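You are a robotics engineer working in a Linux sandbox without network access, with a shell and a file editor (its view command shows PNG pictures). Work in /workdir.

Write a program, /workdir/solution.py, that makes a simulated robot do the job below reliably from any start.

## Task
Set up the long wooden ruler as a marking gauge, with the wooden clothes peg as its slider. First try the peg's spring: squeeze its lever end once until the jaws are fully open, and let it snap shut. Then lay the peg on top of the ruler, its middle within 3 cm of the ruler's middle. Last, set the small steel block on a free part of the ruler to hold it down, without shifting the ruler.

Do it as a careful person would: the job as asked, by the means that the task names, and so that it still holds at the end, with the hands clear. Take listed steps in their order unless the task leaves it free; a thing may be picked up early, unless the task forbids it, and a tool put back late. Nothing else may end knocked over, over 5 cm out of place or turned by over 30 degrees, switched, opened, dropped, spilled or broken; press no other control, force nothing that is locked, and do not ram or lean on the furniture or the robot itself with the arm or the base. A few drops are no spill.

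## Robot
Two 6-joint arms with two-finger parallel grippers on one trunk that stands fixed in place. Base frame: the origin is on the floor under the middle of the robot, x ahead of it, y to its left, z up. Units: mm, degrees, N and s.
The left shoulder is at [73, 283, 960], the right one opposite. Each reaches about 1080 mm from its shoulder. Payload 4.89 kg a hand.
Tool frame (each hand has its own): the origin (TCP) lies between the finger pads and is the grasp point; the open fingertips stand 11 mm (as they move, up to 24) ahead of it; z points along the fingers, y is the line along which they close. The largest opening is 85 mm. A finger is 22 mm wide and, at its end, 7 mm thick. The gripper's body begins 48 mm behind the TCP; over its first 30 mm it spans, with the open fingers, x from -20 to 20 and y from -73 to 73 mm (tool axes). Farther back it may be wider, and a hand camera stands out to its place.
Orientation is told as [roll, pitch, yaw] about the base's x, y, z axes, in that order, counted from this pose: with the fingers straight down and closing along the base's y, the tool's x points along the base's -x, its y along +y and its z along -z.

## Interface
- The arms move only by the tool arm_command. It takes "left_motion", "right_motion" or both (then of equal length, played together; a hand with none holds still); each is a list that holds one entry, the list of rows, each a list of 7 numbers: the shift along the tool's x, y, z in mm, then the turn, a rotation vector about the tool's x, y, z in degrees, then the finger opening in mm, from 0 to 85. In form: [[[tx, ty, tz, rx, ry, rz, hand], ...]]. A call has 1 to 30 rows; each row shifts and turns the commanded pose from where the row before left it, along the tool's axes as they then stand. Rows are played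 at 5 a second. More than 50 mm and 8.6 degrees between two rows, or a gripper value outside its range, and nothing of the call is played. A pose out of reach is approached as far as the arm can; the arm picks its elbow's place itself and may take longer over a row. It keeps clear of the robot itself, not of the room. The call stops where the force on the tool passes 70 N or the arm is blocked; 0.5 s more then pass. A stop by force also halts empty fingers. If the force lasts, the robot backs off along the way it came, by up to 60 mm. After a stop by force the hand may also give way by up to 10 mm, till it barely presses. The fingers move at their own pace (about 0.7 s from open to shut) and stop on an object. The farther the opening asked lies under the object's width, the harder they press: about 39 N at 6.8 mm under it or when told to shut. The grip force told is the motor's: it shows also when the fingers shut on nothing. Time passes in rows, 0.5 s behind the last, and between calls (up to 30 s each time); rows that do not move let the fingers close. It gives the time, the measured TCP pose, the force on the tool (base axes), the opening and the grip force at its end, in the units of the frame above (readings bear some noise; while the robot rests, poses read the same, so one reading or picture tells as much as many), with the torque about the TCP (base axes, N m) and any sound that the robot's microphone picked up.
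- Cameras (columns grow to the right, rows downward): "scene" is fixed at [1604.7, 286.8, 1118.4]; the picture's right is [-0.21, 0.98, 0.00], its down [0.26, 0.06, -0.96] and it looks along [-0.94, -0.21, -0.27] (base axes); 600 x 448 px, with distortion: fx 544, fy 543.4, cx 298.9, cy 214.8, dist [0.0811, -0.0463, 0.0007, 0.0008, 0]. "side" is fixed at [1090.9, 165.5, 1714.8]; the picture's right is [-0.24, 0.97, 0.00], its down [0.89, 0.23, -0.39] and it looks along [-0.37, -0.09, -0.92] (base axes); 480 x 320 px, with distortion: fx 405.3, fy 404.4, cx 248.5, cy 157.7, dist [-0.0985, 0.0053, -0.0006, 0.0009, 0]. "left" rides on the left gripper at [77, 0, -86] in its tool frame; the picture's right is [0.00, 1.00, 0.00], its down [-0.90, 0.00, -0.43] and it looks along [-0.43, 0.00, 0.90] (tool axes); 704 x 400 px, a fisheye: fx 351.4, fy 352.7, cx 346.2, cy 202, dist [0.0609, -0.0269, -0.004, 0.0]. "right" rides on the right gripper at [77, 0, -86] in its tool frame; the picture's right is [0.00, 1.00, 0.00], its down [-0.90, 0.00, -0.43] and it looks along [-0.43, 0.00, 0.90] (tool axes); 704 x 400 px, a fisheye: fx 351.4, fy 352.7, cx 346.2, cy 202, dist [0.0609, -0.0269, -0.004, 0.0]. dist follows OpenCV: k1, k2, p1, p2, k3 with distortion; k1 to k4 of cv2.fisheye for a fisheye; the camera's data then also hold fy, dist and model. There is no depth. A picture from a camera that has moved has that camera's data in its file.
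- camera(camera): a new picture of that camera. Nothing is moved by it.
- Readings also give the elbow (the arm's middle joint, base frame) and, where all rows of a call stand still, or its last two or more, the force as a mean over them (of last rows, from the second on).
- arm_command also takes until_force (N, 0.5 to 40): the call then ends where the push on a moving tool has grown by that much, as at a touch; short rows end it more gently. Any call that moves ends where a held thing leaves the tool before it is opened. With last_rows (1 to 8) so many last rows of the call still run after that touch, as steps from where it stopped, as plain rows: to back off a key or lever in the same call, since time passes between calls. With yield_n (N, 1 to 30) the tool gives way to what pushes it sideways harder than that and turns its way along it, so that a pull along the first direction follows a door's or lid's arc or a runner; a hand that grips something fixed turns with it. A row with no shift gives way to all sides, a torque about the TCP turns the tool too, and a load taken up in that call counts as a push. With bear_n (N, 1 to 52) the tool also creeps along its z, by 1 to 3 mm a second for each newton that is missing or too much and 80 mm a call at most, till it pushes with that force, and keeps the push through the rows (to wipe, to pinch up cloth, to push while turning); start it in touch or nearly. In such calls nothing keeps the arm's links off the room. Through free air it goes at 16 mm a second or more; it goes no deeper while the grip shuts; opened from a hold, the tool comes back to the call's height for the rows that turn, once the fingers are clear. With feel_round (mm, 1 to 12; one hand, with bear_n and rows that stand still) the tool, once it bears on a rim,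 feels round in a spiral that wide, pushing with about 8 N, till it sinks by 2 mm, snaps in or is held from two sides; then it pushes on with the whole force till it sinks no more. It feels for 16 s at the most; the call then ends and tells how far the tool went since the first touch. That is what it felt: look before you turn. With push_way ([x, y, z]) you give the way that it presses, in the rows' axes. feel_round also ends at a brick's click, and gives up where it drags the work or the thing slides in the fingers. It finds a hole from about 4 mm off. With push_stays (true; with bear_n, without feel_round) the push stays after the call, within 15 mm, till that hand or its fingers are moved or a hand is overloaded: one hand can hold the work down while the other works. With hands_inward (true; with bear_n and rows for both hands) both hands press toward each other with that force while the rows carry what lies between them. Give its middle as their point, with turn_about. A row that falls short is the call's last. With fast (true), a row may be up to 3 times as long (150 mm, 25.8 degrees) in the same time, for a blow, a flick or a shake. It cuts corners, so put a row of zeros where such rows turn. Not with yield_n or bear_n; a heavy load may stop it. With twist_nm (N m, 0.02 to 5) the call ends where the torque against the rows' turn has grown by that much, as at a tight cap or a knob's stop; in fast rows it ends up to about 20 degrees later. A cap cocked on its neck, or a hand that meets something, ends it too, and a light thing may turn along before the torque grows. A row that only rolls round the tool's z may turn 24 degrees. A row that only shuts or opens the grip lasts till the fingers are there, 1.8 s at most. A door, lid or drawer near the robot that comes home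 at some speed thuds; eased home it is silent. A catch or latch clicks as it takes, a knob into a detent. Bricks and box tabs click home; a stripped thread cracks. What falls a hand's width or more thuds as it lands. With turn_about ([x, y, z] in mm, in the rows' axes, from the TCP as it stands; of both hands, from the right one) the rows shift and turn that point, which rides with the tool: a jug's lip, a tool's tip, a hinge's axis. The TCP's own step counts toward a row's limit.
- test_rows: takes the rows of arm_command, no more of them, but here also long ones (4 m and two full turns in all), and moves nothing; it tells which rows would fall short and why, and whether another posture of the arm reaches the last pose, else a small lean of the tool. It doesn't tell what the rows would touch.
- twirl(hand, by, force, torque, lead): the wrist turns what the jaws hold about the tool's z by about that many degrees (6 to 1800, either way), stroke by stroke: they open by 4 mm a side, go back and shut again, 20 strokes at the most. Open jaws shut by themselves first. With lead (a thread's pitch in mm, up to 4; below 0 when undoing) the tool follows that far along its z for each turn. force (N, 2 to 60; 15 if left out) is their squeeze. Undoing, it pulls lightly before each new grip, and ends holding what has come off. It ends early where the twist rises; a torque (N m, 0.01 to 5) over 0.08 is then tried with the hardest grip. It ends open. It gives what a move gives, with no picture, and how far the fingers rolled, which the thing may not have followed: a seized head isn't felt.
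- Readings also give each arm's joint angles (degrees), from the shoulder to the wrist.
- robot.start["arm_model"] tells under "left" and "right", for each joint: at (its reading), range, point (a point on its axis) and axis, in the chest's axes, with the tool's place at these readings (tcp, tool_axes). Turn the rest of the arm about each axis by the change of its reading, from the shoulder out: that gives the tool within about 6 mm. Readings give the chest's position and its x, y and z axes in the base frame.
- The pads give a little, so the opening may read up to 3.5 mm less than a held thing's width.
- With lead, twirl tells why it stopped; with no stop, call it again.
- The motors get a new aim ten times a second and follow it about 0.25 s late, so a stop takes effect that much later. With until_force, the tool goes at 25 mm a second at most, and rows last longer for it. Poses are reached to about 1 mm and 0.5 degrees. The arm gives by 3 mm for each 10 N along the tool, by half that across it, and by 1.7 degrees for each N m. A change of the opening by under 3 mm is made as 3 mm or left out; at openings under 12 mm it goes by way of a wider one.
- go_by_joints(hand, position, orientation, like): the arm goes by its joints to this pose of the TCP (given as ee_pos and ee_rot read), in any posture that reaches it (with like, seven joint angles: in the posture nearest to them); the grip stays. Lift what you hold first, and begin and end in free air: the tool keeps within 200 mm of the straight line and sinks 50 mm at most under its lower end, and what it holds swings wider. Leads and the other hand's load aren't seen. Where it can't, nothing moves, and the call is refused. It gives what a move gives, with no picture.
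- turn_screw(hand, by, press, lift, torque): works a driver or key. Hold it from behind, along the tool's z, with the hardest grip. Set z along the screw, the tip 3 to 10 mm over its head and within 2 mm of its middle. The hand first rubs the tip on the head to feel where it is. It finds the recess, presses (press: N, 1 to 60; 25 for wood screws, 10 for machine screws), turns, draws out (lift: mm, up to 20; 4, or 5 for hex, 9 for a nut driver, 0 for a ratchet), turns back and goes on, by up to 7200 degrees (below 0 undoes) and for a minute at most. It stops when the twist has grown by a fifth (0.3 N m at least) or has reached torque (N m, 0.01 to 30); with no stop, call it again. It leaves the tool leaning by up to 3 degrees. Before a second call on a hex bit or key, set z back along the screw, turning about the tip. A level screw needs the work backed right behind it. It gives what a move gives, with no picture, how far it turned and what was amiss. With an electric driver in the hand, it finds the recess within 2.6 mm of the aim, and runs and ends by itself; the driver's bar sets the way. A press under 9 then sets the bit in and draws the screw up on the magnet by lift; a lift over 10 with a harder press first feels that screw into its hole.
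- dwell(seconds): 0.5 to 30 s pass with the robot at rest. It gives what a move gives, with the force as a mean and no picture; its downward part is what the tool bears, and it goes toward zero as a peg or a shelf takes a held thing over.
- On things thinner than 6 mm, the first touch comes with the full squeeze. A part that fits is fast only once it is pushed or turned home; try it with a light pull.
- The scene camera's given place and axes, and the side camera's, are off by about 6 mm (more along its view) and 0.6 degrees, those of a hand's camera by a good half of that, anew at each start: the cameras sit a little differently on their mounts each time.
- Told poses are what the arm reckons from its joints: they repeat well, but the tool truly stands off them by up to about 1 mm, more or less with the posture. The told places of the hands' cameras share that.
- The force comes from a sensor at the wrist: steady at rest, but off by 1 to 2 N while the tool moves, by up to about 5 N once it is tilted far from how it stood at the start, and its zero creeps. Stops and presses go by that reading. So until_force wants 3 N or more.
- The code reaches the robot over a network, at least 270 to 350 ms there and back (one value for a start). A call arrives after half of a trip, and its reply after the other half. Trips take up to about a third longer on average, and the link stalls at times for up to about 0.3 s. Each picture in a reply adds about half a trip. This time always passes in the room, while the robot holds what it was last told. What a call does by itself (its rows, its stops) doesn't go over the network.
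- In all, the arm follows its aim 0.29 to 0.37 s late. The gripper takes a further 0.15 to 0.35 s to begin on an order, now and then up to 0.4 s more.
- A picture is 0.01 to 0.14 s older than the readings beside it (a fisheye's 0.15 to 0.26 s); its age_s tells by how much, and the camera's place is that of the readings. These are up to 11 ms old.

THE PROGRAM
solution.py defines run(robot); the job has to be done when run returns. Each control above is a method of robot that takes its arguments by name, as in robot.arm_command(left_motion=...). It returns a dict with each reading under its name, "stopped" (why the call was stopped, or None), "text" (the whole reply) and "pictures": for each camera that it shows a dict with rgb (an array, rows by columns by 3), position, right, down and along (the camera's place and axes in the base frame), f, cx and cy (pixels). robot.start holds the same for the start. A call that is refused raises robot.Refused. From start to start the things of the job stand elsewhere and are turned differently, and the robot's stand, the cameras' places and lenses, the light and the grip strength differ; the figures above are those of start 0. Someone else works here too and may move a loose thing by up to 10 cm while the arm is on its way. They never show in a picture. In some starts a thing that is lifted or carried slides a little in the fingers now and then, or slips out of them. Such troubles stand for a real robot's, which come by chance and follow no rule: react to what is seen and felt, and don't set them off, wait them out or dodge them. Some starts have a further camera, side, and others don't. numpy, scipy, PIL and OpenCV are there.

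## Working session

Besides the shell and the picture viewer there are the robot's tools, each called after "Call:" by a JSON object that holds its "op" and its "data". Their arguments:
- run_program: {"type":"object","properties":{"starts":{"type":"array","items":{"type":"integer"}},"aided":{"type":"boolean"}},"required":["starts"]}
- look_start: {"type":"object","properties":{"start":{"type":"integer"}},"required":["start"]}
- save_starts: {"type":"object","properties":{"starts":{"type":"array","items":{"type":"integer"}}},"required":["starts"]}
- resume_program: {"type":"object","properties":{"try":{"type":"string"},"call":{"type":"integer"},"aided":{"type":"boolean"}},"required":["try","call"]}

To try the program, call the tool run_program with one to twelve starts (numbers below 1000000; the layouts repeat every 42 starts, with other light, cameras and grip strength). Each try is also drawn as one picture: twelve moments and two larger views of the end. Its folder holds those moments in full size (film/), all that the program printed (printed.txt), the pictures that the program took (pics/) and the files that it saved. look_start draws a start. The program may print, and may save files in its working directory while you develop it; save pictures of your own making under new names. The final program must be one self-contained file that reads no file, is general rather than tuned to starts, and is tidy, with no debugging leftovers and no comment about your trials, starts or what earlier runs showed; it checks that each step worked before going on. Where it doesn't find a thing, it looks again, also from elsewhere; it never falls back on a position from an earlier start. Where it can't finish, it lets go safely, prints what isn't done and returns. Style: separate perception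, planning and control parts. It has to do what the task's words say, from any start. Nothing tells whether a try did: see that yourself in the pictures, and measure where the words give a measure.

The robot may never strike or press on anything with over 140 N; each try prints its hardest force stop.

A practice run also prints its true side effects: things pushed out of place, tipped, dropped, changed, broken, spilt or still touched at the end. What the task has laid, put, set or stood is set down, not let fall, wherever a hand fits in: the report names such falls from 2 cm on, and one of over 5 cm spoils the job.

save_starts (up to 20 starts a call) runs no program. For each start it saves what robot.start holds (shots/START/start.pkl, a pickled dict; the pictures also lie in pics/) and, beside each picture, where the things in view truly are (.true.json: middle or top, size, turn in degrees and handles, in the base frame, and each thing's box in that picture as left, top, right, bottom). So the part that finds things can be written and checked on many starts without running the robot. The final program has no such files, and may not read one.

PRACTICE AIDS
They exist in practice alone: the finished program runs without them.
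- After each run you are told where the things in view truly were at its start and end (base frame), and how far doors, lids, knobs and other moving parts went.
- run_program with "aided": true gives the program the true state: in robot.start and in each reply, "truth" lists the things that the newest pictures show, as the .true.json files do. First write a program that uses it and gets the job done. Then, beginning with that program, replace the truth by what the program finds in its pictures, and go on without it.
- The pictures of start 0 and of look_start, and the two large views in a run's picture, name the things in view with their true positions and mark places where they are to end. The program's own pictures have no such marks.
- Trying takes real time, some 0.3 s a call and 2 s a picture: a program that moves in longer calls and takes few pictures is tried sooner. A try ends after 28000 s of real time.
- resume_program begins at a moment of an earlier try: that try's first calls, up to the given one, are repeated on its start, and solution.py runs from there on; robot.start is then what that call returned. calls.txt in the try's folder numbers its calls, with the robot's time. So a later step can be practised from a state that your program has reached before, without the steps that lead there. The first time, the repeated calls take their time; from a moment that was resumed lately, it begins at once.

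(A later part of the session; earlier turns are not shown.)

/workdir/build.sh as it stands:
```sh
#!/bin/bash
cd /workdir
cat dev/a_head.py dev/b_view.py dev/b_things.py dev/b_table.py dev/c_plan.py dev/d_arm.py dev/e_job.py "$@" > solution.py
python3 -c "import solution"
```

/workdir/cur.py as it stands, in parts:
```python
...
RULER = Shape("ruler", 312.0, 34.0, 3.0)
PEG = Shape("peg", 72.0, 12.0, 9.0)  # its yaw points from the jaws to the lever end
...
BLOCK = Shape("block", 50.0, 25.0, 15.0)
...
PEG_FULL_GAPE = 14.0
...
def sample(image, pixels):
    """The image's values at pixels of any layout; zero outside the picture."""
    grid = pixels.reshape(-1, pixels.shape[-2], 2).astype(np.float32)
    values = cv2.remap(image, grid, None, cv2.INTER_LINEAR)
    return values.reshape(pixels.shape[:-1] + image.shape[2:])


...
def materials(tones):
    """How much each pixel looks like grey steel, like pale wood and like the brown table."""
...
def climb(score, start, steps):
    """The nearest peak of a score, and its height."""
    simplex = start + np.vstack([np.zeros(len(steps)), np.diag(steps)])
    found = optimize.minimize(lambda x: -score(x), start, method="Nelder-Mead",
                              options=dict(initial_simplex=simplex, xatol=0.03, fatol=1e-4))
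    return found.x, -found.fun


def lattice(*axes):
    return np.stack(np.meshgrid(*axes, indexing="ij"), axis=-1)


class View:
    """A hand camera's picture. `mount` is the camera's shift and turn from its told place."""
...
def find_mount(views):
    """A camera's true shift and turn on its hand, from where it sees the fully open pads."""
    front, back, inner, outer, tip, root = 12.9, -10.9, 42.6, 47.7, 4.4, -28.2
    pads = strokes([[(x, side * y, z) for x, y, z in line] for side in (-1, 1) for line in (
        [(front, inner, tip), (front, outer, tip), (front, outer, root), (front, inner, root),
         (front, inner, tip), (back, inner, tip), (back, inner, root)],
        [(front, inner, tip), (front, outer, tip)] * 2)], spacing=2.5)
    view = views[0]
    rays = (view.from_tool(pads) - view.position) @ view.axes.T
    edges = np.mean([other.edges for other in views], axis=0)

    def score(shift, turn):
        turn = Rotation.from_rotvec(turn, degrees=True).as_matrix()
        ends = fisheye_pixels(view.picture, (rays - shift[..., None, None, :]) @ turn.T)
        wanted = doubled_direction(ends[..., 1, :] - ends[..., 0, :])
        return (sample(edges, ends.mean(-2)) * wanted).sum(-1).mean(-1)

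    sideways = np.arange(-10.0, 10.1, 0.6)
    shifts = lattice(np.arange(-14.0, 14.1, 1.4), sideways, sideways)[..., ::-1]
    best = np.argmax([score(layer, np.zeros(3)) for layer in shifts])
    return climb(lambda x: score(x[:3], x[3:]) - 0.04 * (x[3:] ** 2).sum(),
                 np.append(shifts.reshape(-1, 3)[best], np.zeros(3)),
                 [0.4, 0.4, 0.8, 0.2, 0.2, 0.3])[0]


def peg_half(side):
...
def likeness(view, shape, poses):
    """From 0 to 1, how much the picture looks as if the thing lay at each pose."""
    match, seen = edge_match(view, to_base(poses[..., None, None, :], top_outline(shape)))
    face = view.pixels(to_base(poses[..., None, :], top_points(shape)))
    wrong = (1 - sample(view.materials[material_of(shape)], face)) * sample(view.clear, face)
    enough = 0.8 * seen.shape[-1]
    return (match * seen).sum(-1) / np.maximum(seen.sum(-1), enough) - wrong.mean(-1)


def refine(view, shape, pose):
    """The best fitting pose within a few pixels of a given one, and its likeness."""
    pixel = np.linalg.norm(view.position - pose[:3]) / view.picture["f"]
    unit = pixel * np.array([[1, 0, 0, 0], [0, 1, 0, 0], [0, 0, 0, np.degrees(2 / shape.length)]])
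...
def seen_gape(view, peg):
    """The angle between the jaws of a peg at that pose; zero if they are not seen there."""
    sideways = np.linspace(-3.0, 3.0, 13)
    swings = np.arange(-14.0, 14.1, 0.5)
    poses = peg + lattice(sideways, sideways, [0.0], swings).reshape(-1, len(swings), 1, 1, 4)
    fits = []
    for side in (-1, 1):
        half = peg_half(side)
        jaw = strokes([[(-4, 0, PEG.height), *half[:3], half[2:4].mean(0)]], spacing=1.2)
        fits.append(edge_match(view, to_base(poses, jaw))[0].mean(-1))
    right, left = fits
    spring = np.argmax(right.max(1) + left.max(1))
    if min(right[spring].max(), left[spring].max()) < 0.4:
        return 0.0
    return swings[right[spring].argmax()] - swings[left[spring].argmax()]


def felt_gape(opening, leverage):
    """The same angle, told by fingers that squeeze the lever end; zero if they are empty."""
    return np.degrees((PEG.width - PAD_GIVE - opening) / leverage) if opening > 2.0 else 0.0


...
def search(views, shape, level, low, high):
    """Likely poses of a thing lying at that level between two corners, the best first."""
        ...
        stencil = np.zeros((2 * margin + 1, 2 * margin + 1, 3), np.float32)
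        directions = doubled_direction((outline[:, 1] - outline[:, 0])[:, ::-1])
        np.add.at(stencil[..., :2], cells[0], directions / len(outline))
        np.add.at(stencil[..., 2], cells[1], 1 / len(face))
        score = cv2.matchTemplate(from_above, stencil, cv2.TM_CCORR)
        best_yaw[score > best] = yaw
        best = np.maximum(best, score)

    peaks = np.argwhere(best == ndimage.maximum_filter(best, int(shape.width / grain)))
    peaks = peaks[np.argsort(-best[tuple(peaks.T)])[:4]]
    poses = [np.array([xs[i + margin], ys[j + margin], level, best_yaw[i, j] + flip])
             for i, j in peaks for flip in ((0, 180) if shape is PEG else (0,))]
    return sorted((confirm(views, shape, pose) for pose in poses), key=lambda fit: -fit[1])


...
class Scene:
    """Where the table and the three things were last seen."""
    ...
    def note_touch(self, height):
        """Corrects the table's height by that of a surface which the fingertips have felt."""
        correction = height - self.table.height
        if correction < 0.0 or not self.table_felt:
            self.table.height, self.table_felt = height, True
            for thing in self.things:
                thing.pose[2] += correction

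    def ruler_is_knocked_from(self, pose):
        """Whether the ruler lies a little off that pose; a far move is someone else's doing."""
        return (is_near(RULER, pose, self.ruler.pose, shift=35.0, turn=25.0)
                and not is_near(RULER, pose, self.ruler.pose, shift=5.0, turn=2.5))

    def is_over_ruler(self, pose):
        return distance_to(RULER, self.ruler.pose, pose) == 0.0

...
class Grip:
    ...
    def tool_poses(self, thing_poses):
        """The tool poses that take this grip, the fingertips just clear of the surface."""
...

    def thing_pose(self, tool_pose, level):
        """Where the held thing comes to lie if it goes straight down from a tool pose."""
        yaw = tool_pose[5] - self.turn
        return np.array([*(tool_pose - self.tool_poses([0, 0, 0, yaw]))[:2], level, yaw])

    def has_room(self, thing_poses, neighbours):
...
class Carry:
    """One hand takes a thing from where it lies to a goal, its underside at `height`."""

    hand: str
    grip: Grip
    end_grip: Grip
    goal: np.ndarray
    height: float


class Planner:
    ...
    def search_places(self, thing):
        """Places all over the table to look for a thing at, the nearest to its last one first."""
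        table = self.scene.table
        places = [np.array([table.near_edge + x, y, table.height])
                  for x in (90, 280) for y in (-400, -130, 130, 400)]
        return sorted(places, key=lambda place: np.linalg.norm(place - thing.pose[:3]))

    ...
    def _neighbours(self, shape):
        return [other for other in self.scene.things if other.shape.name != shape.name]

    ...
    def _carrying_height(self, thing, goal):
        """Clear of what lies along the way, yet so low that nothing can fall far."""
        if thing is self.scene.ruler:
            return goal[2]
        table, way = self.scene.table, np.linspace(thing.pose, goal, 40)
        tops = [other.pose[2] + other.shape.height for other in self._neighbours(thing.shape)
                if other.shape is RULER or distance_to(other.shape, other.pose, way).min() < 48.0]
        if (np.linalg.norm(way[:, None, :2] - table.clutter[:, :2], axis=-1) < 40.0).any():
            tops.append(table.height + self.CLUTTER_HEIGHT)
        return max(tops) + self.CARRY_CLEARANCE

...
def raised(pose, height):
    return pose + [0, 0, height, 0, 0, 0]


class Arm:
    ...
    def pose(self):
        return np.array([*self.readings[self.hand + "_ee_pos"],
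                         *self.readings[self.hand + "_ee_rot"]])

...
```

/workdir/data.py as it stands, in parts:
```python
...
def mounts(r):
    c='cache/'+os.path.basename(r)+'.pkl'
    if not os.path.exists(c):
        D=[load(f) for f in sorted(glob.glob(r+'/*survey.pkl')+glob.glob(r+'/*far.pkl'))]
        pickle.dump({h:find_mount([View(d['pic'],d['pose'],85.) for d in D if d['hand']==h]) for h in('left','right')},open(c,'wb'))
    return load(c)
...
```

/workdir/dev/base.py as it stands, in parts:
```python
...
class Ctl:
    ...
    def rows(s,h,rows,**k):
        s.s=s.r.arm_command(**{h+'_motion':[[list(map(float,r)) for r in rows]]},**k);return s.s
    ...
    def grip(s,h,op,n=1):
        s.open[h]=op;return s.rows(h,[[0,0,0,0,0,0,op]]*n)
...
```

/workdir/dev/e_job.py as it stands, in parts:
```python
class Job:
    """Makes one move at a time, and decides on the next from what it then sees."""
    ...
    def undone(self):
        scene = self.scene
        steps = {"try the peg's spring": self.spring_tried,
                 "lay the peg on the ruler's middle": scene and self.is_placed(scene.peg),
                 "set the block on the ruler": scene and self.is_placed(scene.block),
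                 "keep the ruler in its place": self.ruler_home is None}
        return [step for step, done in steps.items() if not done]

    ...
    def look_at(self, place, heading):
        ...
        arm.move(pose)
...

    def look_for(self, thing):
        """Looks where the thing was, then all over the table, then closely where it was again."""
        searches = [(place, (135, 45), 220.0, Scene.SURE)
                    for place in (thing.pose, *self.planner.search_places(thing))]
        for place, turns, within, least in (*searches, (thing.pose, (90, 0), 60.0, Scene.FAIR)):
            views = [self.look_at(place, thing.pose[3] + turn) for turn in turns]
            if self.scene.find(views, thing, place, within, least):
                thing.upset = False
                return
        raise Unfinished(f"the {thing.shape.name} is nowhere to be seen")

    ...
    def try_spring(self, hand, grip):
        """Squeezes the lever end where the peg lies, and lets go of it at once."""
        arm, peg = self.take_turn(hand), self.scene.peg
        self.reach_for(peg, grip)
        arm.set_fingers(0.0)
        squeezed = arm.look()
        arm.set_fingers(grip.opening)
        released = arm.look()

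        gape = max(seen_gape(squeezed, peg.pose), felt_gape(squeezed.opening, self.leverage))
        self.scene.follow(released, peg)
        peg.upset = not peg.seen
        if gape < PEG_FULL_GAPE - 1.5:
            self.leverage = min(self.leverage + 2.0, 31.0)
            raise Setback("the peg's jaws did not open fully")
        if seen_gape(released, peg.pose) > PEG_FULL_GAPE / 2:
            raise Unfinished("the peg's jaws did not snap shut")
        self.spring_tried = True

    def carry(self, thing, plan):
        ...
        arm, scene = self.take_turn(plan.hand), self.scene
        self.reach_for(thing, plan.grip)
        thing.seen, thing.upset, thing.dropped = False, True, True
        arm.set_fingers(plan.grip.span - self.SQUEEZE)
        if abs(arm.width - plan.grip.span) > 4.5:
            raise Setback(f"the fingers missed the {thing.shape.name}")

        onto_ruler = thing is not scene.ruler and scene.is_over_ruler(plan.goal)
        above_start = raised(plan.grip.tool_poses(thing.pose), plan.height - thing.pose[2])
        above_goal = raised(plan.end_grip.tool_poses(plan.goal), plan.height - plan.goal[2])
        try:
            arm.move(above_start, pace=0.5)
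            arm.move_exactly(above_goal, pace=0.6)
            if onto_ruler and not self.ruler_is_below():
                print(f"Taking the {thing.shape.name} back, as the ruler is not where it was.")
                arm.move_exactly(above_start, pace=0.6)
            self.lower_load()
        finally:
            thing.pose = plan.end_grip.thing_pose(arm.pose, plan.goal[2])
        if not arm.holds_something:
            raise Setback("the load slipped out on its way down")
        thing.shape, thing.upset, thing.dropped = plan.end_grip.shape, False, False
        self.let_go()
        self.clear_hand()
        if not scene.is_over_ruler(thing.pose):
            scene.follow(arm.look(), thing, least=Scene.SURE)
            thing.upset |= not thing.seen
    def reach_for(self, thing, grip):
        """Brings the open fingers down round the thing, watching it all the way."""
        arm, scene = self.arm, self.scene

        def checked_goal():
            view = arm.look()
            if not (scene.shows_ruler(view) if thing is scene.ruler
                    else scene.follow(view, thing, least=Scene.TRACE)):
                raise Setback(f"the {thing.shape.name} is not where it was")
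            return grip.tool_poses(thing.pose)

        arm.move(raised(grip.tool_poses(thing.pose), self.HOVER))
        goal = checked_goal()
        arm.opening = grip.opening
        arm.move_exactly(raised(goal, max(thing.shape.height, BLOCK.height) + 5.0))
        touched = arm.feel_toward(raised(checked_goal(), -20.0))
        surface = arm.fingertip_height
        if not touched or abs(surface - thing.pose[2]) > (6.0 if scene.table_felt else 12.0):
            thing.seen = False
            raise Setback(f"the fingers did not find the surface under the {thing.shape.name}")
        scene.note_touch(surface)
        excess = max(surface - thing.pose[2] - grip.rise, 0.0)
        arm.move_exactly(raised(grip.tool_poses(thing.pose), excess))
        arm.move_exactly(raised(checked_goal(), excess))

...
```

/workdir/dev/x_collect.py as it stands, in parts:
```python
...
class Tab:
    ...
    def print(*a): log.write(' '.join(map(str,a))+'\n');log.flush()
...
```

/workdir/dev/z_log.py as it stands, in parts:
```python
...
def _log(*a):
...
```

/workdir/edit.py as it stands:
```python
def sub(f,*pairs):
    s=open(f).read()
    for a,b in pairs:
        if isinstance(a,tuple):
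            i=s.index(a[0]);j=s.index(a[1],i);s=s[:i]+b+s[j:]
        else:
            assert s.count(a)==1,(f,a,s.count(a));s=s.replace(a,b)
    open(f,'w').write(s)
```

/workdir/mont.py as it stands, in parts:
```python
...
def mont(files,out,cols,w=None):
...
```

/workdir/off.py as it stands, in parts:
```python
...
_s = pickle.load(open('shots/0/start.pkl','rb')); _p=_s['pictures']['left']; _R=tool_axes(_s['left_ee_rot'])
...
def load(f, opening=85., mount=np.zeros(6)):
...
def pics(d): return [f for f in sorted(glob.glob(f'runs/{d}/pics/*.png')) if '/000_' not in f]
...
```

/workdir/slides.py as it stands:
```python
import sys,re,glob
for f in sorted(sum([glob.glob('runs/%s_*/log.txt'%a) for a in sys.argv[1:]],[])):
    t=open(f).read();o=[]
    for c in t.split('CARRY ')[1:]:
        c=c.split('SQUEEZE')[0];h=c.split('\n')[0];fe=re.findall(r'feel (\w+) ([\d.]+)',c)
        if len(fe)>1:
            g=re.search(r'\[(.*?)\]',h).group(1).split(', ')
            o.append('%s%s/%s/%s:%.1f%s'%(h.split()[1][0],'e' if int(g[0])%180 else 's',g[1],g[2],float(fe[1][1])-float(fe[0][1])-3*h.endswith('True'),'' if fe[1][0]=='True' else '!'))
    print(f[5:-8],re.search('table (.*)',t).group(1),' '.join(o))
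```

```bash
cd /workdir && export OMP_NUM_THREADS=1 && cp solution.py old.py && python3 - <<'EOF'
from edit import sub
sub('dev/b_view.py',
('''def lattice(*axes):''','''def highest_peaks(scores, spacing, count):
    """The indices of the highest local peaks in a grid of scores, the best first."""
    peaks = np.argwhere(scores == ndimage.maximum_filter(scores, spacing))
    return peaks[np.argsort(-scores[tuple(peaks.T)])[:count]]


def lattice(*axes):'''),
('''        [(front, inner, tip), (front, outer, tip)] * 2)], spacing=2.5)''',
'''        [(front, inner, tip), (front, outer, tip)] * 2,
        [(front, inner, root), (front, outer, root)] * 2)], spacing=2.5)'''),
(('''    sideways = np.arange(-10.0, 10.1, 0.6)''','''[0.4, 0.4, 0.8, 0.2, 0.2, 0.3])[0]'''),
'''    sideways = np.arange(-12.0, 12.1, 0.5)
    shifts = lattice(np.arange(-20.0, 20.1, 1.0), sideways, sideways)[..., ::-1]
    coarse = np.array([score(layer, np.zeros(3)) for layer in shifts])
    fits = [climb(lambda x: score(x[:3], x[3:]) - 0.04 * (x[3:] ** 2).sum(),
                  np.append(shifts[tuple(peak)], np.zeros(3)), @@'''),
('''@@[0.4, 0.4, 0.8, 0.2, 0.2, 0.3])[0]''','''[0.4, 0.4, 0.8, 0.2, 0.2, 0.3])
            for peak in highest_peaks(coarse, spacing=3, count=8)]
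    return max(fits, key=lambda fit: fit[1])[0]'''))
sub('dev/b_things.py',
('''    peaks = np.argwhere(best == ndimage.maximum_filter(best, int(shape.width / grain)))
    peaks = peaks[np.argsort(-best[tuple(peaks.T)])[:4]]
''','''    peaks = highest_peaks(best, spacing=int(shape.width / grain), count=4)
'''))
sub('dev/b_table.py',
(('''        correction = height - self.table.height''','''    def ruler_is_knocked_from'''),
'''        if height < self.table.height or not self.table_felt:
            self.table.height, self.table_felt = height, True
            for thing in self.things:
                self.expect(thing, thing.pose)

    def expect(self, thing, pose):
        """Takes the thing to have come to rest under that pose, on the ruler or on the table."""
        on_ruler = thing is not self.ruler and self.is_over_ruler(pose)
        thing.pose = np.array([*pose[:2], self.table.height + on_ruler * RULER.height, pose[3]])

'''))
sub('dev/c_plan.py',
('''    def thing_pose(self, tool_pose, level):
        """Where the held thing comes to lie if it goes straight down from a tool pose."""
        yaw = tool_pose[5] - self.turn
        return np.array([*(tool_pose - self.tool_poses([0, 0, 0, yaw]))[:2], level, yaw])
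''','''    def thing_pose(self, tool_pose):
        """Where the held thing is at a tool pose."""
        yaw = tool_pose[5] - self.turn
        return np.append((tool_pose - self.tool_poses([0, 0, 0, yaw]))[:3], yaw)
'''),
('''to a goal, its underside at `height`."""''','''to a goal, `height` above the table."""'''),
('''            return goal[2]
        table, way = self.scene.table, np.linspace(thing.pose, goal, 40)
        tops = [other.pose[2] + other.shape.height for other in self._neighbours(thing.shape)
''','''            return 0.0
        table, way = self.scene.table, np.linspace(thing.pose, goal, 40)
        tops = [other.pose[2] + other.shape.height - table.height
                for other in self._neighbours(thing.shape)
'''),
('''tops.append(table.height + self.CLUTTER_HEIGHT)''','''tops.append(self.CLUTTER_HEIGHT)'''))
sub('dev/e_job.py',
('''        above_start = raised(plan.grip.tool_poses(thing.pose), plan.height - thing.pose[2])
        above_goal = raised(plan.end_grip.tool_poses(plan.goal), plan.height - plan.goal[2])
''','''        level = scene.table.height + plan.height
        above_start = raised(plan.grip.tool_poses(thing.pose), level - thing.pose[2])
        above_goal = raised(plan.end_grip.tool_poses(plan.goal), level - plan.goal[2])
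'''),
('''            thing.pose = plan.end_grip.thing_pose(arm.pose, plan.goal[2])''','''            scene.expect(thing, plan.end_grip.thing_pose(arm.pose))'''),
('''        if not touched or abs(surface - thing.pose[2]) > (6.0 if scene.table_felt else 12.0):''',
 '''        if not touched or surface - thing.pose[2] > (6.0 if scene.table_felt else 18.0):'''),
('''        gape = max(seen_gape(squeezed, peg.pose), felt_gape(squeezed.opening, self.leverage))
''','''        seen, felt = seen_gape(squeezed, peg.pose), felt_gape(squeezed.opening, self.leverage)
'''),
('''        if gape < PEG_FULL_GAPE - 1.5:
            self.leverage = min(self.leverage + 2.0, 31.0)
''','''        if max(seen, felt) < PEG_FULL_GAPE - 1.5:
            self.leverage = np.clip(self.leverage + (2.0 if felt else -2.0), 23.0, 31.0)
'''))
EOF
./build.sh && cp solution.py cur.py && cat > t22.py <<'EOF'
from off import *
import sys
last=[]; _c=cur.climb
def spy(*a): r=_c(*a); last.append(r); return r
cur.climb=spy
out={}
for d in sorted(glob.glob('runs/01[14589]_*')+glob.glob('runs/02[02]_*')):
  for k,h in ((0,'left'),(3,'right')):
    if glob.glob(d+'/00.pkl'): A=[pickle.load(open(f'{d}/{i:02d}.pkl','rb')) for i in range(k,k+3)]; V=[View(*a[:3]) for a in A]; old=np.array(eval([l for l in open(d+'/log.txt') if 'mount' in l][k//3][8:]))
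    else: V=[load(f) for f in pics(d[5:])[k:k+3]]; old=None
    last.clear(); m=find_mount(V); b=max(f[1] for f in last)
    out[d[5:],h]=(m,b,max([f[1] for f in last if np.linalg.norm(f[0][:3]-m[:3])>2],default=0),old,min(i for i,f in enumerate(last) if f[1]>b-.02))
pickle.dump(out,open('cache/mounts.pkl','wb')); R=list(out.values())
print('margin',np.percentile([r[1]-r[2] for r in R],[0,5,50]).round(3),'rank',np.bincount([r[4] for r in R]))
D=np.array([r[0]-r[3] for r in R if r[3] is not None]); print('shift',np.median(D,0).round(2),np.percentile(abs(D),90,axis=0).round(2),(abs(D[:,2])>2).sum())
EOF
timeout 570 python3 t22.py
```

```text
(no output)
```

```bash
cd /workdir && export OMP_NUM_THREADS=1 && python3 - <<'EOF'
from edit import sub
sub('dev/b_things.py',
('''    enough = 0.8 * seen.shape[-1]
    return (match * seen).sum(-1) / np.maximum(seen.sum(-1), enough) - wrong.mean(-1)
''','''    enough = 0.8 * seen.shape[-1]
    score = (match * seen).sum(-1) / np.maximum(seen.sum(-1), enough) - wrong.mean(-1)
    if shape is RULER:  # the block may cover a part of it
        covered = (wrong * sample(view.materials["steel"], face)).mean(-1)
        score += np.minimum(covered, BLOCK.length / RULER.length)
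    return score
'''))
sub('dev/e_job.py',
('''        searches = [(place, (135, 45), 220.0, Scene.SURE)
                    for place in (thing.pose, *self.planner.search_places(thing))]
        for place, turns, within, least in (*searches, (thing.pose, (90, 0), 60.0, Scene.FAIR)):
            views = [self.look_at(place, thing.pose[3] + turn) for turn in turns]
''','''        swing = 12 if thing is self.scene.ruler else 45  # the ruler fits in a picture only crosswise
        searches = [(place, 90, 220.0, Scene.SURE)
                    for place in (thing.pose, *self.planner.search_places(thing))]
        for place, turn, within, least in (*searches, (thing.pose, 90 - swing, 60.0, Scene.FAIR)):
            views = [self.look_at(place, thing.pose[3] + turn + side * swing) for side in (1, -1)]
'''))
EOF
sed -i 's/# the ruler fits in a picture only crosswise/# only crosswise does the ruler fit in view/' dev/e_job.py
./build.sh && awk 'length>100 {print FNR": "length}' solution.py; cp solution.py cur.py && cat > t23.py <<'EOF'
from off import *
M=pickle.load(open('cache/mounts.pkl','rb')); rows=[]
last=[]; _s=cur.search
def spy(*a): r=_s(*a); last.append(r); return r
cur.search=spy
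def rival(fits): return max([s for p,s in fits if np.linalg.norm(p[:2]-fits[0][0][:2])>12],default=0)
for d in sorted({k[0] for k in M}):
    P=pics(d); K=sorted(glob.glob(f'runs/{d}/[0-9][0-9].pkl')); hand=lambda i:P[i].split('_')[-1][:-4]
    view=lambda i: View(*pickle.load(open(K[i],'rb'))[:3],M[d,hand(i)][0]) if K else load(P[i],85,M[d,hand(i)][0])
    last.clear(); sc=Scene([view(i) for i in range(6)])
    row=[sc.table.height]+[x for f in last for x in (f[0][1],rival(f))]
    v=view(-1); c=sc.ruler.pose[:2]
    for sh,z in ((RULER,759.6),(PEG,762.6),(BLOCK,762.6)):
        f=_s([v],sh,z,c-140,c+140); row+=[f[0][1],rival(f)]
        if sh is RULER: off=np.linalg.norm(f[0][0][:2]-c)
    rows.append((d,row+[off]))
pickle.dump(rows,open('cache/rows.pkl','wb')); A=np.array([r[1] for r in rows])
for n,c in zip('table ruler rival peg rival block rival endruler rival endpeg rival endblock rival off'.split(),A.T): print(n,np.percentile(c,[0,5,50,95,100]).round(2),rows[c.argmin()][0],rows[c.argmax()][0])
EOF
python3 t22.py; python3 t23.py
```

```text
Still running in the background as job /tmp/bash_jobs.1000/9444dbb32f42 (pid 6185).
```

```bash
cat /tmp/bash_jobs.1000/9444dbb32f42/std{out,err}
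```

```text
margin [0.114 0.126 0.156] rank [148]
shift [ 0.02 -0.15  0.14  0.05 -0.01 -0.02] [0.3  0.49 0.65 0.21 0.14 0.18] 2
```

```bash
cat /tmp/bash_jobs.1000/9444dbb32f42/std{out,err}
```

```text
margin [0.114 0.126 0.156] rank [148]
shift [ 0.02 -0.15  0.14  0.05 -0.01 -0.02] [0.3  0.49 0.65 0.21 0.14 0.18] 2
table [758. 759. 761. 763. 764.] 015_start113 011_start95
ruler [0.65 0.69 0.78 0.84 0.85] 019_start4974 018_start5834
rival [0.21 0.36 0.44 0.55 0.64] 020_start4458 020_start4759
peg [0.5  0.56 0.67 0.72 0.72] 019_start5318 020_start4716
rival [0.32 0.34 0.37 0.41 0.43] 018_start5748 015_start122
block [0.54 0.62 0.8  0.83 0.84] 015_start116 019_start5447
rival [0.3  0.33 0.38 0.44 0.48] 019_start5060 018_start5791
endruler [0.53 0.6  0.71 0.78 0.81] 011_start93 018_start5705
rival [0.33 0.4  0.5  0.56 0.59] 022_start4888 011_start90
endpeg [0.4  0.52 0.68 0.74 0.77] 011_start90 020_start4501
rival [0.3  0.33 0.37 0.44 0.46] 014_start103 020_start4501
endblock [0.51 0.68 0.82 0.85 0.86] 020_start4759 011_start90
rival [0.04 0.07 0.3  0.44 0.54] 019_start5447 022_start4888
off [0.05 0.26 1.07 3.2  5.81] 019_start5017 015_start115
```

```bash
cd /workdir && export OMP_NUM_THREADS=1 && cat > dev/z_refind.py <<'EOF'

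# practice only: forces a new search for the ruler once the block lies on it
_stock = Job.take_stock
def _stock2(self):
    _stock(self)
    if not self.undone():
        _log('REFIND'); self.look_for(self.scene.ruler)
Job.take_stock = _stock2
EOF
./build.sh dev/z_log.py dev/z_refind.py
```

```text
(no output)
```

Call:
{"op": "run_program", "data": {"starts": [4673,4888,113,91], "aided": true}}

```text
start 4673: the program ran to its end; ended at 401 s after 141 calls; force stops 0; side effects: none; picture: runs/023_start4673/film.png
truly, at the start (base frame, mm): clothes peg lever middle [841.0, -93.0, 764.0], turned to -0.0 degrees (shut 0.0, open 14.0); clothes peg middle [835.0, -89.0, 764.0], turned -90.0 degrees; ruler middle [946.0, 307.0, 761.0], turned 62.0 degrees; steel block middle [937.0, -123.0, 767.0], turned -56.0 degrees
truly, at the end (base frame, mm): clothes peg lever middle [947.0, 300.0, 767.0], turned to -0.0 degrees (shut 0.0, open 14.0); clothes peg middle [943.0, 306.0, 767.0], turned -118.0 degrees; ruler middle [946.0, 307.0, 761.0], turned 62.0 degrees; steel block middle [904.0, 225.0, 770.0], turned -28.0 degrees
truly, parts that move: clothes peg lever turns from 0 (shut) to 14 (open) degrees: -0 at the start, -0 to 14 on the way, -0 at the end; water mister trigger turns from 0 (shut) to 20 (open) degrees: -0 at the start, -0 to -0 on the way, -0 at the end
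Looking again, as the load slipped out.
Looking again, as the load slipped out.
The marking gauge is set up.

start 4888: the program ran to its end; ended at 276 s after 97 calls; force stops 0; side effects: none; picture: runs/023_start4888/film.png
truly, at the start (base frame, mm): clothes peg lever middle [958.0, -217.0, 764.0], turned to -0.0 degrees (shut 0.0, open 14.0); clothes peg middle [952.0, -213.0, 764.0], turned -90.0 degrees; ruler middle [839.0, -57.0, 761.0], turned -173.0 degrees; steel block middle [833.0, -136.0, 767.0], turned -146.0 degrees
truly, at the end (base frame, mm): clothes peg lever middle [836.0, -61.0, 767.0], turned to -0.0 degrees (shut 0.0, open 14.0); clothes peg middle [839.0, -54.0, 767.0], turned -173.0 degrees; ruler middle [839.0, -57.0, 761.0], turned -173.0 degrees; steel block middle [929.0, -47.0, 770.0], turned -83.0 degrees
truly, parts that move: clothes peg lever turns from 0 (shut) to 14 (open) degrees: -0 at the start, -0 to 14.1 on the way, -0 at the end; water mister trigger turns from 0 (shut) to 20 (open) degrees: -0 at the start, -0 to -0 on the way, -0 at the end; dial turns from 0 (shut) to 355 (open) degrees: 0 at the start, 0 to 0 on the way, 0 at the end
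The marking gauge is set up.

start 113: the program ran to its end; ended at 451 s after 153 calls; force stops 0; side effects: none; picture: runs/023_start113/film.png
truly, at the start (base frame, mm): clothes peg lever middle [972.0, -112.0, 764.0], turned to -0.0 degrees (shut 0.0, open 14.0); clothes peg middle [966.0, -108.0, 764.0], turned -90.0 degrees; ruler middle [744.0, 67.0, 761.0], turned 82.0 degrees; steel block middle [911.0, 62.0, 767.0], turned 0.0 degrees
truly, at the end (base frame, mm): clothes peg lever middle [741.0, 64.0, 767.0], turned to -0.0 degrees (shut 0.0, open 14.0); clothes peg middle [748.0, 67.0, 767.0], turned -98.0 degrees; ruler middle [744.0, 67.0, 761.0], turned 82.0 degrees; steel block middle [757.0, 155.0, 770.0], turned -8.0 degrees
truly, parts that move: clothes peg lever turns from 0 (shut) to 14 (open) degrees: -0 at the start, -0 to 14.1 on the way, -0 at the end; water mister trigger turns from 0 (shut) to 20 (open) degrees: -0 at the start, -0 to -0 on the way, -0 at the end
Looking again, as the peg is not where it was.
Looking again, as the load slipped out.
The marking gauge is set up.

start 91: the program ran to its end; ended at 329 s after 105 calls; force stops 0; side effects: none; picture: runs/023_start91/film.png
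truly, at the start (base frame, mm): clothes peg lever middle [962.0, -116.0, 764.0], turned to -0.0 degrees (shut 0.0, open 14.0); clothes peg middle [956.0, -112.0, 764.0], turned -90.0 degrees; ruler middle [808.0, 10.0, 761.0], turned -19.0 degrees; steel block middle [793.0, -112.0, 767.0], turned -40.0 degrees
truly, at the end (base frame, mm): clothes peg lever middle [814.0, 12.0, 767.0], turned to -0.0 degrees (shut 0.0, open 14.0); clothes peg middle [809.0, 7.0, 767.0], turned -19.0 degrees; ruler middle [808.0, 10.0, 761.0], turned -19.0 degrees; steel block middle [892.0, -19.0, 770.0], turned -109.0 degrees
truly, parts that move: clothes peg lever turns from 0 (shut) to 14 (open) degrees: -0 at the start, -0 to 14.1 on the way, -0 at the end; water mister trigger turns from 0 (shut) to 20 (open) degrees: -0 at the start, -0 to -0 on the way, -0 at the end
The marking gauge is set up.
```

```bash
cd /workdir && python3 slides.py 023; for d in runs/023_*; do grep -E "mount" $d/log.txt | tr '\n' ' '; grep -B3 -A3 REFIND $d/log.txt | grep ruler | tr '\n' ' '; echo; done; ./build.sh
```

```text
023_start113 760.0 712.0 ps/0/0:2.4 pe/-42/0.0:0.5 ps/0/0:1.0 bs/-6/0:3.0
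023_start4673 762.0 764.0 ps/0/0:1.3 bs/-3/0:3.4 bs/0/0:3.1
023_start4888 758.0 708.0 ps/-3/0:2.1 ps/0/0:1.6 bs/-9/0:3.5
023_start91 763.0 712.0 pe/-9/0:2.6 ps/0/0:1.3 bs/-3/0:2.9
  mount [-2.33, 0.2, -2.19, 0.04, 0.14, -0.01]   mount [0.78, -0.24, -0.35, 0.41, 0.03, -0.18]   follow ruler True [744.39, 66.81, 759.33, 81.87] 0.69   fit ruler 3.0 [744.3, 67.08, 759.33, 81.85] 0.68 
  mount [0.46, -0.4, 11.89, 0.04, 0.04, 0.11]   mount [0.08, 2.9, -5.23, 0.01, 0.06, -0.19]   follow ruler True [946.09, 305.2, 759.17, 62.12] 0.75   fit ruler 3.0 [946.14, 305.44, 759.17, 62.15] 0.77 
  mount [-2.25, 1.01, 2.84, 0.1, -0.03, -0.06]   mount [-0.52, -1.97, -0.29, 0.14, 0.15, 0.31]   follow ruler True [838.97, -56.85, 759.9, 6.75] 0.67   fit ruler 3.0 [838.42, -56.07, 759.9, 6.79] 0.63 
  mount [0.38, 0.84, -5.75, 0.23, 0.07, 0.2]   mount [3.37, -4.46, -2.93, 0.06, -0.04, -0.2]   follow ruler True [807.82, 10.84, 759.38, 160.43] 0.76   fit ruler 3.0 [808.58, 10.1, 759.38, 160.42] 0.65 
```

```bash
cd /workdir && grep -c "open(\|pickle\|truth\|_log\|practice" solution.py; md5sum solution.py; cp solution.py final_candidate.py
```

```text
0
9c2fbd5612b5a2cf82ef3ac1940013b2  solution.py
```

Call:
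{"op": "run_program", "data": {"starts": [8400,8443,8486,8529,8572,8615,8658,8701,8744,8787,8830,8873]}}

```text
start 8400: the program ran to its end; ended at 272 s after 95 calls; force stops 0; side effects: none; picture: runs/024_start8400/film.png
truly, at the start (base frame, mm): clothes peg lever middle [989.0, -157.0, 764.0], turned to -0.0 degrees (shut 0.0, open 14.0); clothes peg middle [983.0, -153.0, 764.0], turned -90.0 degrees; ruler middle [810.0, 375.0, 761.0], turned 132.0 degrees; steel block middle [783.0, 184.0, 767.0], turned 125.0 degrees; paste glass middle [1057.0, 399.0, 788.0], turned -90.0 degrees
truly, at the end (base frame, mm): clothes peg lever middle [816.0, 374.0, 767.0], turned to -0.0 degrees (shut 0.0, open 14.0); clothes peg middle [809.0, 372.0, 767.0], turned -48.0 degrees; ruler middle [810.0, 375.0, 761.0], turned 132.0 degrees; steel block middle [871.0, 308.0, 770.0], turned -138.0 degrees
truly, parts that move: clothes peg lever turns from 0 (shut) to 14 (open) degrees: -0 at the start, -0 to 14 on the way, -0 at the end; water mister trigger turns from 0 (shut) to 20 (open) degrees: -0 at the start, -0 to -0 on the way, -0 at the end; dial turns from 0 (shut) to 355 (open) degrees: 0 at the start, 0 to 0 on the way, 0 at the end
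The marking gauge is set up.

start 8443: the program ran to its end; ended at 245 s after 85 calls; force stops 0; side effects: none; picture: runs/024_start8443/film.png
truly, at the start (base frame, mm): clothes peg lever middle [887.0, -29.0, 764.0], turned to -0.0 degrees (shut 0.0, open 14.0); clothes peg middle [881.0, -25.0, 764.0], turned -90.0 degrees; ruler middle [757.0, 366.0, 761.0], turned 85.0 degrees; steel block middle [720.0, 91.0, 767.0], turned -73.0 degrees; paste glass middle [1057.0, 399.0, 788.0], turned -90.0 degrees
truly, at the end (base frame, mm): clothes peg lever middle [759.0, 361.0, 767.0], turned to -0.0 degrees (shut 0.0, open 14.0); clothes peg middle [753.0, 365.0, 767.0], turned -95.0 degrees; ruler middle [757.0, 366.0, 761.0], turned 85.0 degrees; steel block middle [765.0, 454.0, 770.0], turned -6.0 degrees
truly, parts that move: clothes peg lever turns from 0 (shut) to 14 (open) degrees: -0 at the start, -0 to 14 on the way, -0 at the end; dial turns from 0 (shut) to 355 (open) degrees: 0 at the start, 0 to 0 on the way, 0 at the end; water mister trigger turns from 0 (shut) to 20 (open) degrees: -0 at the start, -0 to -0 on the way, -0 at the end
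Looking again, as the block is not where it was.
The marking gauge is set up.

start 8486: the program ran to its end; ended at 237 s after 81 calls; force stops 0; side effects: none; picture: runs/024_start8486/film.png
truly, at the start (base frame, mm): clothes peg lever middle [810.0, -203.0, 764.0], turned to -0.0 degrees (shut 0.0, open 14.0); clothes peg middle [804.0, -199.0, 764.0], turned -90.0 degrees; ruler middle [740.0, 173.0, 761.0], turned -84.0 degrees; steel block middle [882.0, -106.0, 767.0], turned -6.0 degrees; paste glass middle [1057.0, 349.0, 788.0], turned -90.0 degrees; rudder middle [1055.0, 248.0, 761.0], turned -88.0 degrees; tissue square middle [1061.0, 239.0, 761.0], its own corners [[1024.0, 282.0, 760.0], [1025.0, 197.0, 760.0], [1099.0, 200.0, 760.0], [1096.0, 277.0, 760.0]], 100% lying open; wheel middle [1056.0, 103.0, 761.0], turned -70.0 degrees; paste brush middle [1083.0, 471.0, 799.0], turned -101.0 degrees
truly, at the end (base frame, mm): clothes peg lever middle [743.0, 171.0, 767.0], turned to -0.0 degrees (shut 0.0, open 14.0); clothes peg middle [737.0, 174.0, 767.0], turned -84.0 degrees; ruler middle [740.0, 173.0, 761.0], turned -84.0 degrees; steel block middle [749.0, 86.0, 770.0], turned 6.0 degrees
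truly, parts that move: clothes peg lever turns from 0 (shut) to 14 (open) degrees: -0 at the start, -0 to 14 on the way, -0 at the end; water mister trigger turns from 0 (shut) to 20 (open) degrees: -0 at the start, -0 to -0 on the way, -0 at the end
The marking gauge is set up.

start 8529: the program ran to its end; ended at 252 s after 85 calls; force stops 0; side effects: none; picture: runs/024_start8529/film.png
truly, at the start (base frame, mm): clothes peg lever middle [667.0, -57.0, 764.0], turned to -0.0 degrees (shut 0.0, open 14.0); clothes peg middle [661.0, -53.0, 764.0], turned -90.0 degrees; ruler middle [793.0, 424.0, 761.0], turned -100.0 degrees; steel block middle [751.0, 192.0, 767.0], turned -27.0 degrees; wing frame middle [1030.0, -170.0, 762.0], turned -86.0 degrees
truly, at the end (base frame, mm): clothes peg lever middle [797.0, 419.0, 767.0], turned to -0.0 degrees (shut 0.0, open 14.0); clothes peg middle [791.0, 424.0, 767.0], turned -100.0 degrees; ruler middle [793.0, 424.0, 761.0], turned -100.0 degrees; steel block middle [778.0, 334.0, 770.0], turned -10.0 degrees
truly, parts that move: clothes peg lever turns from 0 (shut) to 14 (open) degrees: -0 at the start, -0 to 14.1 on the way, -0 at the end; dial turns from 0 (shut) to 355 (open) degrees: 0 at the start, 0 to 0 on the way, 0 at the end; water mister trigger turns from 0 (shut) to 20 (open) degrees: -0 at the start, -0 to -0 on the way, -0 at the end
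Looking again, as the peg is not where it was.
The marking gauge is set up.

start 8572: the program ran to its end; ended at 414 s after 151 calls; force stops 0; side effects: none; picture: runs/024_start8572/film.png
truly, at the start (base frame, mm): clothes peg lever middle [683.0, -130.0, 764.0], turned to -0.0 degrees (shut 0.0, open 14.0); clothes peg middle [677.0, -126.0, 764.0], turned -90.0 degrees; ruler middle [716.0, 234.0, 761.0], turned -110.0 degrees; steel block middle [854.0, -3.0, 767.0], turned -13.0 degrees; rudder middle [1005.0, 197.0, 761.0], turned -88.0 degrees; paste glass middle [1007.0, 299.0, 788.0], turned -90.0 degrees; tissue square middle [1011.0, 189.0, 761.0], its own corners [[974.0, 232.0, 760.0], [975.0, 147.0, 760.0], [1049.0, 150.0, 760.0], [1046.0, 227.0, 760.0]], 100% lying open
truly, at the end (base frame, mm): clothes peg lever middle [716.0, 228.0, 767.0], turned to -0.0 degrees (shut 0.0, open 14.0); clothes peg middle [712.0, 234.0, 767.0], turned -110.0 degrees; ruler middle [716.0, 233.0, 761.0], turned -110.0 degrees; steel block middle [745.0, 316.0, 770.0], turned -20.0 degrees
truly, parts that move: clothes peg lever turns from 0 (shut) to 14 (open) degrees: -0 at the start, -0 to 14 on the way, -0 at the end; water mister trigger turns from 0 (shut) to 20 (open) degrees: -0 at the start, -0 to -0 on the way, -0 at the end
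Taking the peg back, as the ruler is not where it was.
Looking again, as the load slipped out.
Sliding the ruler back to its place.
Looking again, as the fingers missed the ruler.
Sliding the ruler back to its place.
The marking gauge is set up.

start 8615: the program ran to its end; ended at 253 s after 80 calls; force stops 0; side effects: none; picture: runs/024_start8615/film.png
truly, at the start (base frame, mm): clothes peg lever middle [832.0, -143.0, 764.0], turned to -0.0 degrees (shut 0.0, open 14.0); clothes peg middle [826.0, -139.0, 764.0], turned -90.0 degrees; ruler middle [758.0, 3.0, 761.0], turned 92.0 degrees; steel block middle [888.0, 17.0, 767.0], turned 149.0 degrees; wing tissue middle [1020.0, -425.0, 760.0], its own corners [[988.0, -335.0, 760.0], [978.0, -510.0, 760.0], [1052.0, -514.0, 760.0], [1062.0, -339.0, 760.0]], 100% lying open; wing frame middle [1030.0, -220.0, 762.0], turned -86.0 degrees
truly, at the end (base frame, mm): clothes peg lever middle [761.0, 0.0, 767.0], turned to -0.0 degrees (shut 0.0, open 14.0); clothes peg middle [755.0, 4.0, 767.0], turned -88.0 degrees; ruler middle [758.0, 3.0, 761.0], turned 92.0 degrees; steel block middle [755.0, 95.0, 770.0], turned -178.0 degrees
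truly, parts that move: clothes peg lever turns from 0 (shut) to 14 (open) degrees: -0 at the start, -0 to 14 on the way, -0 at the end; dial turns from 0 (shut) to 355 (open) degrees: 0 at the start, 0 to 0 on the way, 0 at the end; water mister trigger turns from 0 (shut) to 20 (open) degrees: -0 at the start, -0 to -0 on the way, -0 at the end
The marking gauge is set up.

start 8658: the program ran to its end; ended at 357 s after 117 calls; force stops 0; side effects: none; picture: runs/024_start8658/film.png
truly, at the start (base frame, mm): clothes peg lever middle [943.0, -368.0, 764.0], turned to -0.0 degrees (shut 0.0, open 14.0); clothes peg middle [937.0, -364.0, 764.0], turned -90.0 degrees; ruler middle [877.0, 256.0, 761.0], turned -157.0 degrees; steel block middle [1050.0, -191.0, 767.0], turned -122.0 degrees
truly, at the end (base frame, mm): clothes peg lever middle [879.0, 259.0, 767.0], turned to -0.0 degrees (shut 0.0, open 14.0); clothes peg middle [878.0, 252.0, 767.0], turned 23.0 degrees; ruler middle [877.0, 256.0, 761.0], turned -157.0 degrees; steel block middle [957.0, 289.0, 770.0], turned -67.0 degrees
truly, parts that move: clothes peg lever turns from 0 (shut) to 14 (open) degrees: -0 at the start, -0 to 14.1 on the way, -0 at the end; water mister trigger turns from 0 (shut) to 20 (open) degrees: -0 at the start, -0 to -0 on the way, -0 at the end; dial turns from 0 (shut) to 355 (open) degrees: 0 at the start, 0 to 0 on the way, 0 at the end
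Looking again, as the load slipped out.
The marking gauge is set up.

start 8701: the program ran to its end; ended at 304 s after 88 calls; force stops 0; side effects: none; picture: runs/024_start8701/film.png
truly, at the start (base frame, mm): clothes peg lever middle [962.0, -116.0, 764.0], turned to -0.0 degrees (shut 0.0, open 14.0); clothes peg middle [956.0, -112.0, 764.0], turned -90.0 degrees; ruler middle [808.0, 10.0, 761.0], turned -19.0 degrees; steel block middle [793.0, -112.0, 767.0], turned -40.0 degrees
truly, at the end (base frame, mm): clothes peg lever middle [813.0, 13.0, 767.0], turned to -0.0 degrees (shut 0.0, open 14.0); clothes peg middle [807.0, 8.0, 767.0], turned -20.0 degrees; ruler middle [808.0, 10.0, 761.0], turned -19.0 degrees; steel block middle [891.0, -19.0, 770.0], turned -109.0 degrees
truly, parts that move: clothes peg lever turns from 0 (shut) to 14 (open) degrees: -0 at the start, -0 to 14.1 on the way, -0 at the end; water mister trigger turns from 0 (shut) to 20 (open) degrees: -0 at the start, -0 to -0 on the way, -0 at the end
Looking again, as the peg is not where it was.
The marking gauge is set up.

start 8744: the program ran to its end; ended at 215 s after 73 calls; force stops 0; side effects: none; picture: runs/024_start8744/film.png
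truly, at the start (base frame, mm): clothes peg lever middle [752.0, 41.0, 764.0], turned to -0.0 degrees (shut 0.0, open 14.0); clothes peg middle [746.0, 45.0, 764.0], turned -90.0 degrees; ruler middle [780.0, 262.0, 761.0], turned 90.0 degrees; steel block middle [728.0, -85.0, 767.0], turned 80.0 degrees
truly, at the end (base frame, mm): clothes peg lever middle [785.0, 258.0, 767.0], turned to -0.0 degrees (shut 0.0, open 14.0); clothes peg middle [778.0, 262.0, 767.0], turned -90.0 degrees; ruler middle [780.0, 262.0, 761.0], turned 90.0 degrees; steel block middle [781.0, 172.0, 770.0], turned -180.0 degrees
truly, parts that move: clothes peg lever turns from 0 (shut) to 14 (open) degrees: -0 at the start, -0 to 14 on the way, -0 at the end; water mister trigger turns from 0 (shut) to 20 (open) degrees: -0 at the start, -0 to -0 on the way, -0 at the end
The marking gauge is set up.

start 8787: the program ran to its end; ended at 326 s after 105 calls; force stops 0; side effects: none; picture: runs/024_start8787/film.png
truly, at the start (base frame, mm): clothes peg lever middle [1052.0, -267.0, 764.0], turned to -0.0 degrees (shut 0.0, open 14.0); clothes peg middle [1046.0, -263.0, 764.0], turned -90.0 degrees; ruler middle [1026.0, 50.0, 761.0], turned -88.0 degrees; steel block middle [779.0, 92.0, 767.0], turned 152.0 degrees
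truly, at the end (base frame, mm): clothes peg lever middle [1032.0, 44.0, 767.0], turned to -0.0 degrees (shut 0.0, open 14.0); clothes peg middle [1025.0, 48.0, 767.0], turned -88.0 degrees; ruler middle [1026.0, 50.0, 761.0], turned -88.0 degrees; steel block middle [1023.0, 136.0, 770.0], turned -178.0 degrees
truly, parts that move: clothes peg lever turns from 0 (shut) to 14 (open) degrees: -0 at the start, -0 to 14 on the way, -0 at the end; water mister trigger turns from 0 (shut) to 20 (open) degrees: -0 at the start, -0 to -0 on the way, -0 at the end; dial turns from 0 (shut) to 355 (open) degrees: 0 at the start, 0 to 0 on the way, 0 at the end
Looking again, as the peg is not where it was.
The marking gauge is set up.

start 8830: the program ran to its end; ended at 376 s after 136 calls; force stops 0; side effects: none; picture: runs/024_start8830/film.png
truly, at the start (base frame, mm): clothes peg lever middle [770.0, -61.0, 764.0], turned to -0.0 degrees (shut 0.0, open 14.0); clothes peg middle [764.0, -57.0, 764.0], turned -90.0 degrees; ruler middle [842.0, 435.0, 761.0], turned 96.0 degrees; steel block middle [1044.0, -50.0, 767.0], turned 15.0 degrees; paste glass middle [1057.0, 399.0, 788.0], turned -90.0 degrees; rudder middle [1055.0, 297.0, 761.0], turned -88.0 degrees
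truly, at the end (base frame, mm): clothes peg lever middle [846.0, 432.0, 767.0], turned to -0.0 degrees (shut 0.0, open 14.0); clothes peg middle [839.0, 435.0, 767.0], turned -84.0 degrees; ruler middle [843.0, 435.0, 761.0], turned 96.0 degrees; steel block middle [853.0, 346.0, 770.0], turned 6.0 degrees
truly, parts that move: clothes peg lever turns from 0 (shut) to 14 (open) degrees: -0 at the start, -0 to 14 on the way, -0 at the end; water mister trigger turns from 0 (shut) to 20 (open) degrees: -0 at the start, -0 to -0 on the way, -0 at the end; dial turns from 0 (shut) to 355 (open) degrees: 0 at the start, 0 to 0 on the way, 0 at the end
Looking again, as the load slipped out.
Looking again, as the load slipped out.
Looking again, as the load slipped out.
The marking gauge is set up.

start 8873: the program ran to its end; ended at 285 s after 95 calls; force stops 0; side effects: none; picture: runs/024_start8873/film.png
truly, at the start (base frame, mm): clothes peg lever middle [841.0, -93.0, 764.0], turned to -0.0 degrees (shut 0.0, open 14.0); clothes peg middle [835.0, -89.0, 764.0], turned -90.0 degrees; ruler middle [946.0, 307.0, 761.0], turned 62.0 degrees; steel block middle [937.0, -123.0, 767.0], turned -56.0 degrees
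truly, at the end (base frame, mm): clothes peg lever middle [948.0, 303.0, 767.0], turned to -0.0 degrees (shut 0.0, open 14.0); clothes peg middle [944.0, 309.0, 767.0], turned -117.0 degrees; ruler middle [946.0, 307.0, 761.0], turned 62.0 degrees; steel block middle [906.0, 230.0, 770.0], turned -27.0 degrees
truly, parts that move: clothes peg lever turns from 0 (shut) to 14 (open) degrees: -0 at the start, -0 to 14 on the way, -0 at the end; water mister trigger turns from 0 (shut) to 20 (open) degrees: -0 at the start, -0 to -0 on the way, -0 at the end
The marking gauge is set up.
```

```bash
cd /workdir && export OMP_NUM_THREADS=1 && python3 - <<'EOF'
from off import *
from mont import mont
d='024_start8572'; ims=[]
P=pics(d); M={'left':find_mount([load(f) for f in P[:3]]),'right':find_mount([load(f) for f in P[3:6]])}
r=np.array([716,234,759.6,70.])
for f in P[6:]:
    n=int(f.split('/')[-1][:3]); h=f.split('_')[-1][:-4]; v=load(f,85,M[h])
    if np.linalg.norm(v.tool_pose[:2]-r[:2])<40:
        if v.tool_pose[2]>880:
            o,so=search([v],RULER,759.6,r[:2]-140,r[:2]+140)[0]; print(n,h,v.tool_pose[[0,1,5]].round(0).tolist(),o.round(1).tolist(),round(so,2))
        else: print(n,h,v.tool_pose.round(0).tolist())
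        if 45<n and len(ims)<6: ims.append(f)
mont(ims,'v/a.png',3,440)
EOF
```

```text
28 left [716.0, 234.0, -20.0] [715.6, 234.1, 759.6, 69.7] 0.76
51 left [715.0, 233.0, -20.0] [715.7, 234.0, 759.6, 69.7] 0.75
66 left [714.0, 229.0, 804.0, 0.0, -0.0, -110.0]
73 left [716.0, 234.0, -20.0] [696.8, 245.1, 759.6, 62.3] 0.77
83 left [696.0, 245.0, 852.0, 0.0, 0.0, 62.0]
85 left [697.0, 245.0, 803.0, 0.0, 0.0, 62.0]
90 left [697.0, 245.0, 784.0, 0.0, 0.0, 62.0]
96 left [697.0, 245.0, -28.0] [703.1, 242.1, 759.6, 62.5] 0.74
98 left [703.0, 242.0, -16.0] [703.1, 242.1, 759.6, 62.5] 0.72
101 left [703.0, 242.0, -39.0] [703.1, 242.5, 759.6, 62.5] 0.76
103 left [703.0, 242.0, 853.0, 1.0, -0.0, 62.0]
105 left [703.0, 242.0, 803.0, 0.0, -0.0, 62.0]
109 left [703.0, 242.0, 783.0, 0.0, -0.0, 62.0]
120 left [716.0, 233.0, -20.0] [715.5, 233.5, 759.6, 70.0] 0.66
143 left [715.0, 233.0, -20.0] [715.3, 233.6, 759.6, 70.0] 0.74
156 left [713.0, 229.0, 803.0, -0.0, -0.0, -110.0]
163 left [716.0, 233.0, -20.0] [715.3, 233.3, 759.6, 70.0] 0.65
183 left [716.0, 232.0, -20.0] [715.2, 233.3, 759.6, 69.9] 0.69
```

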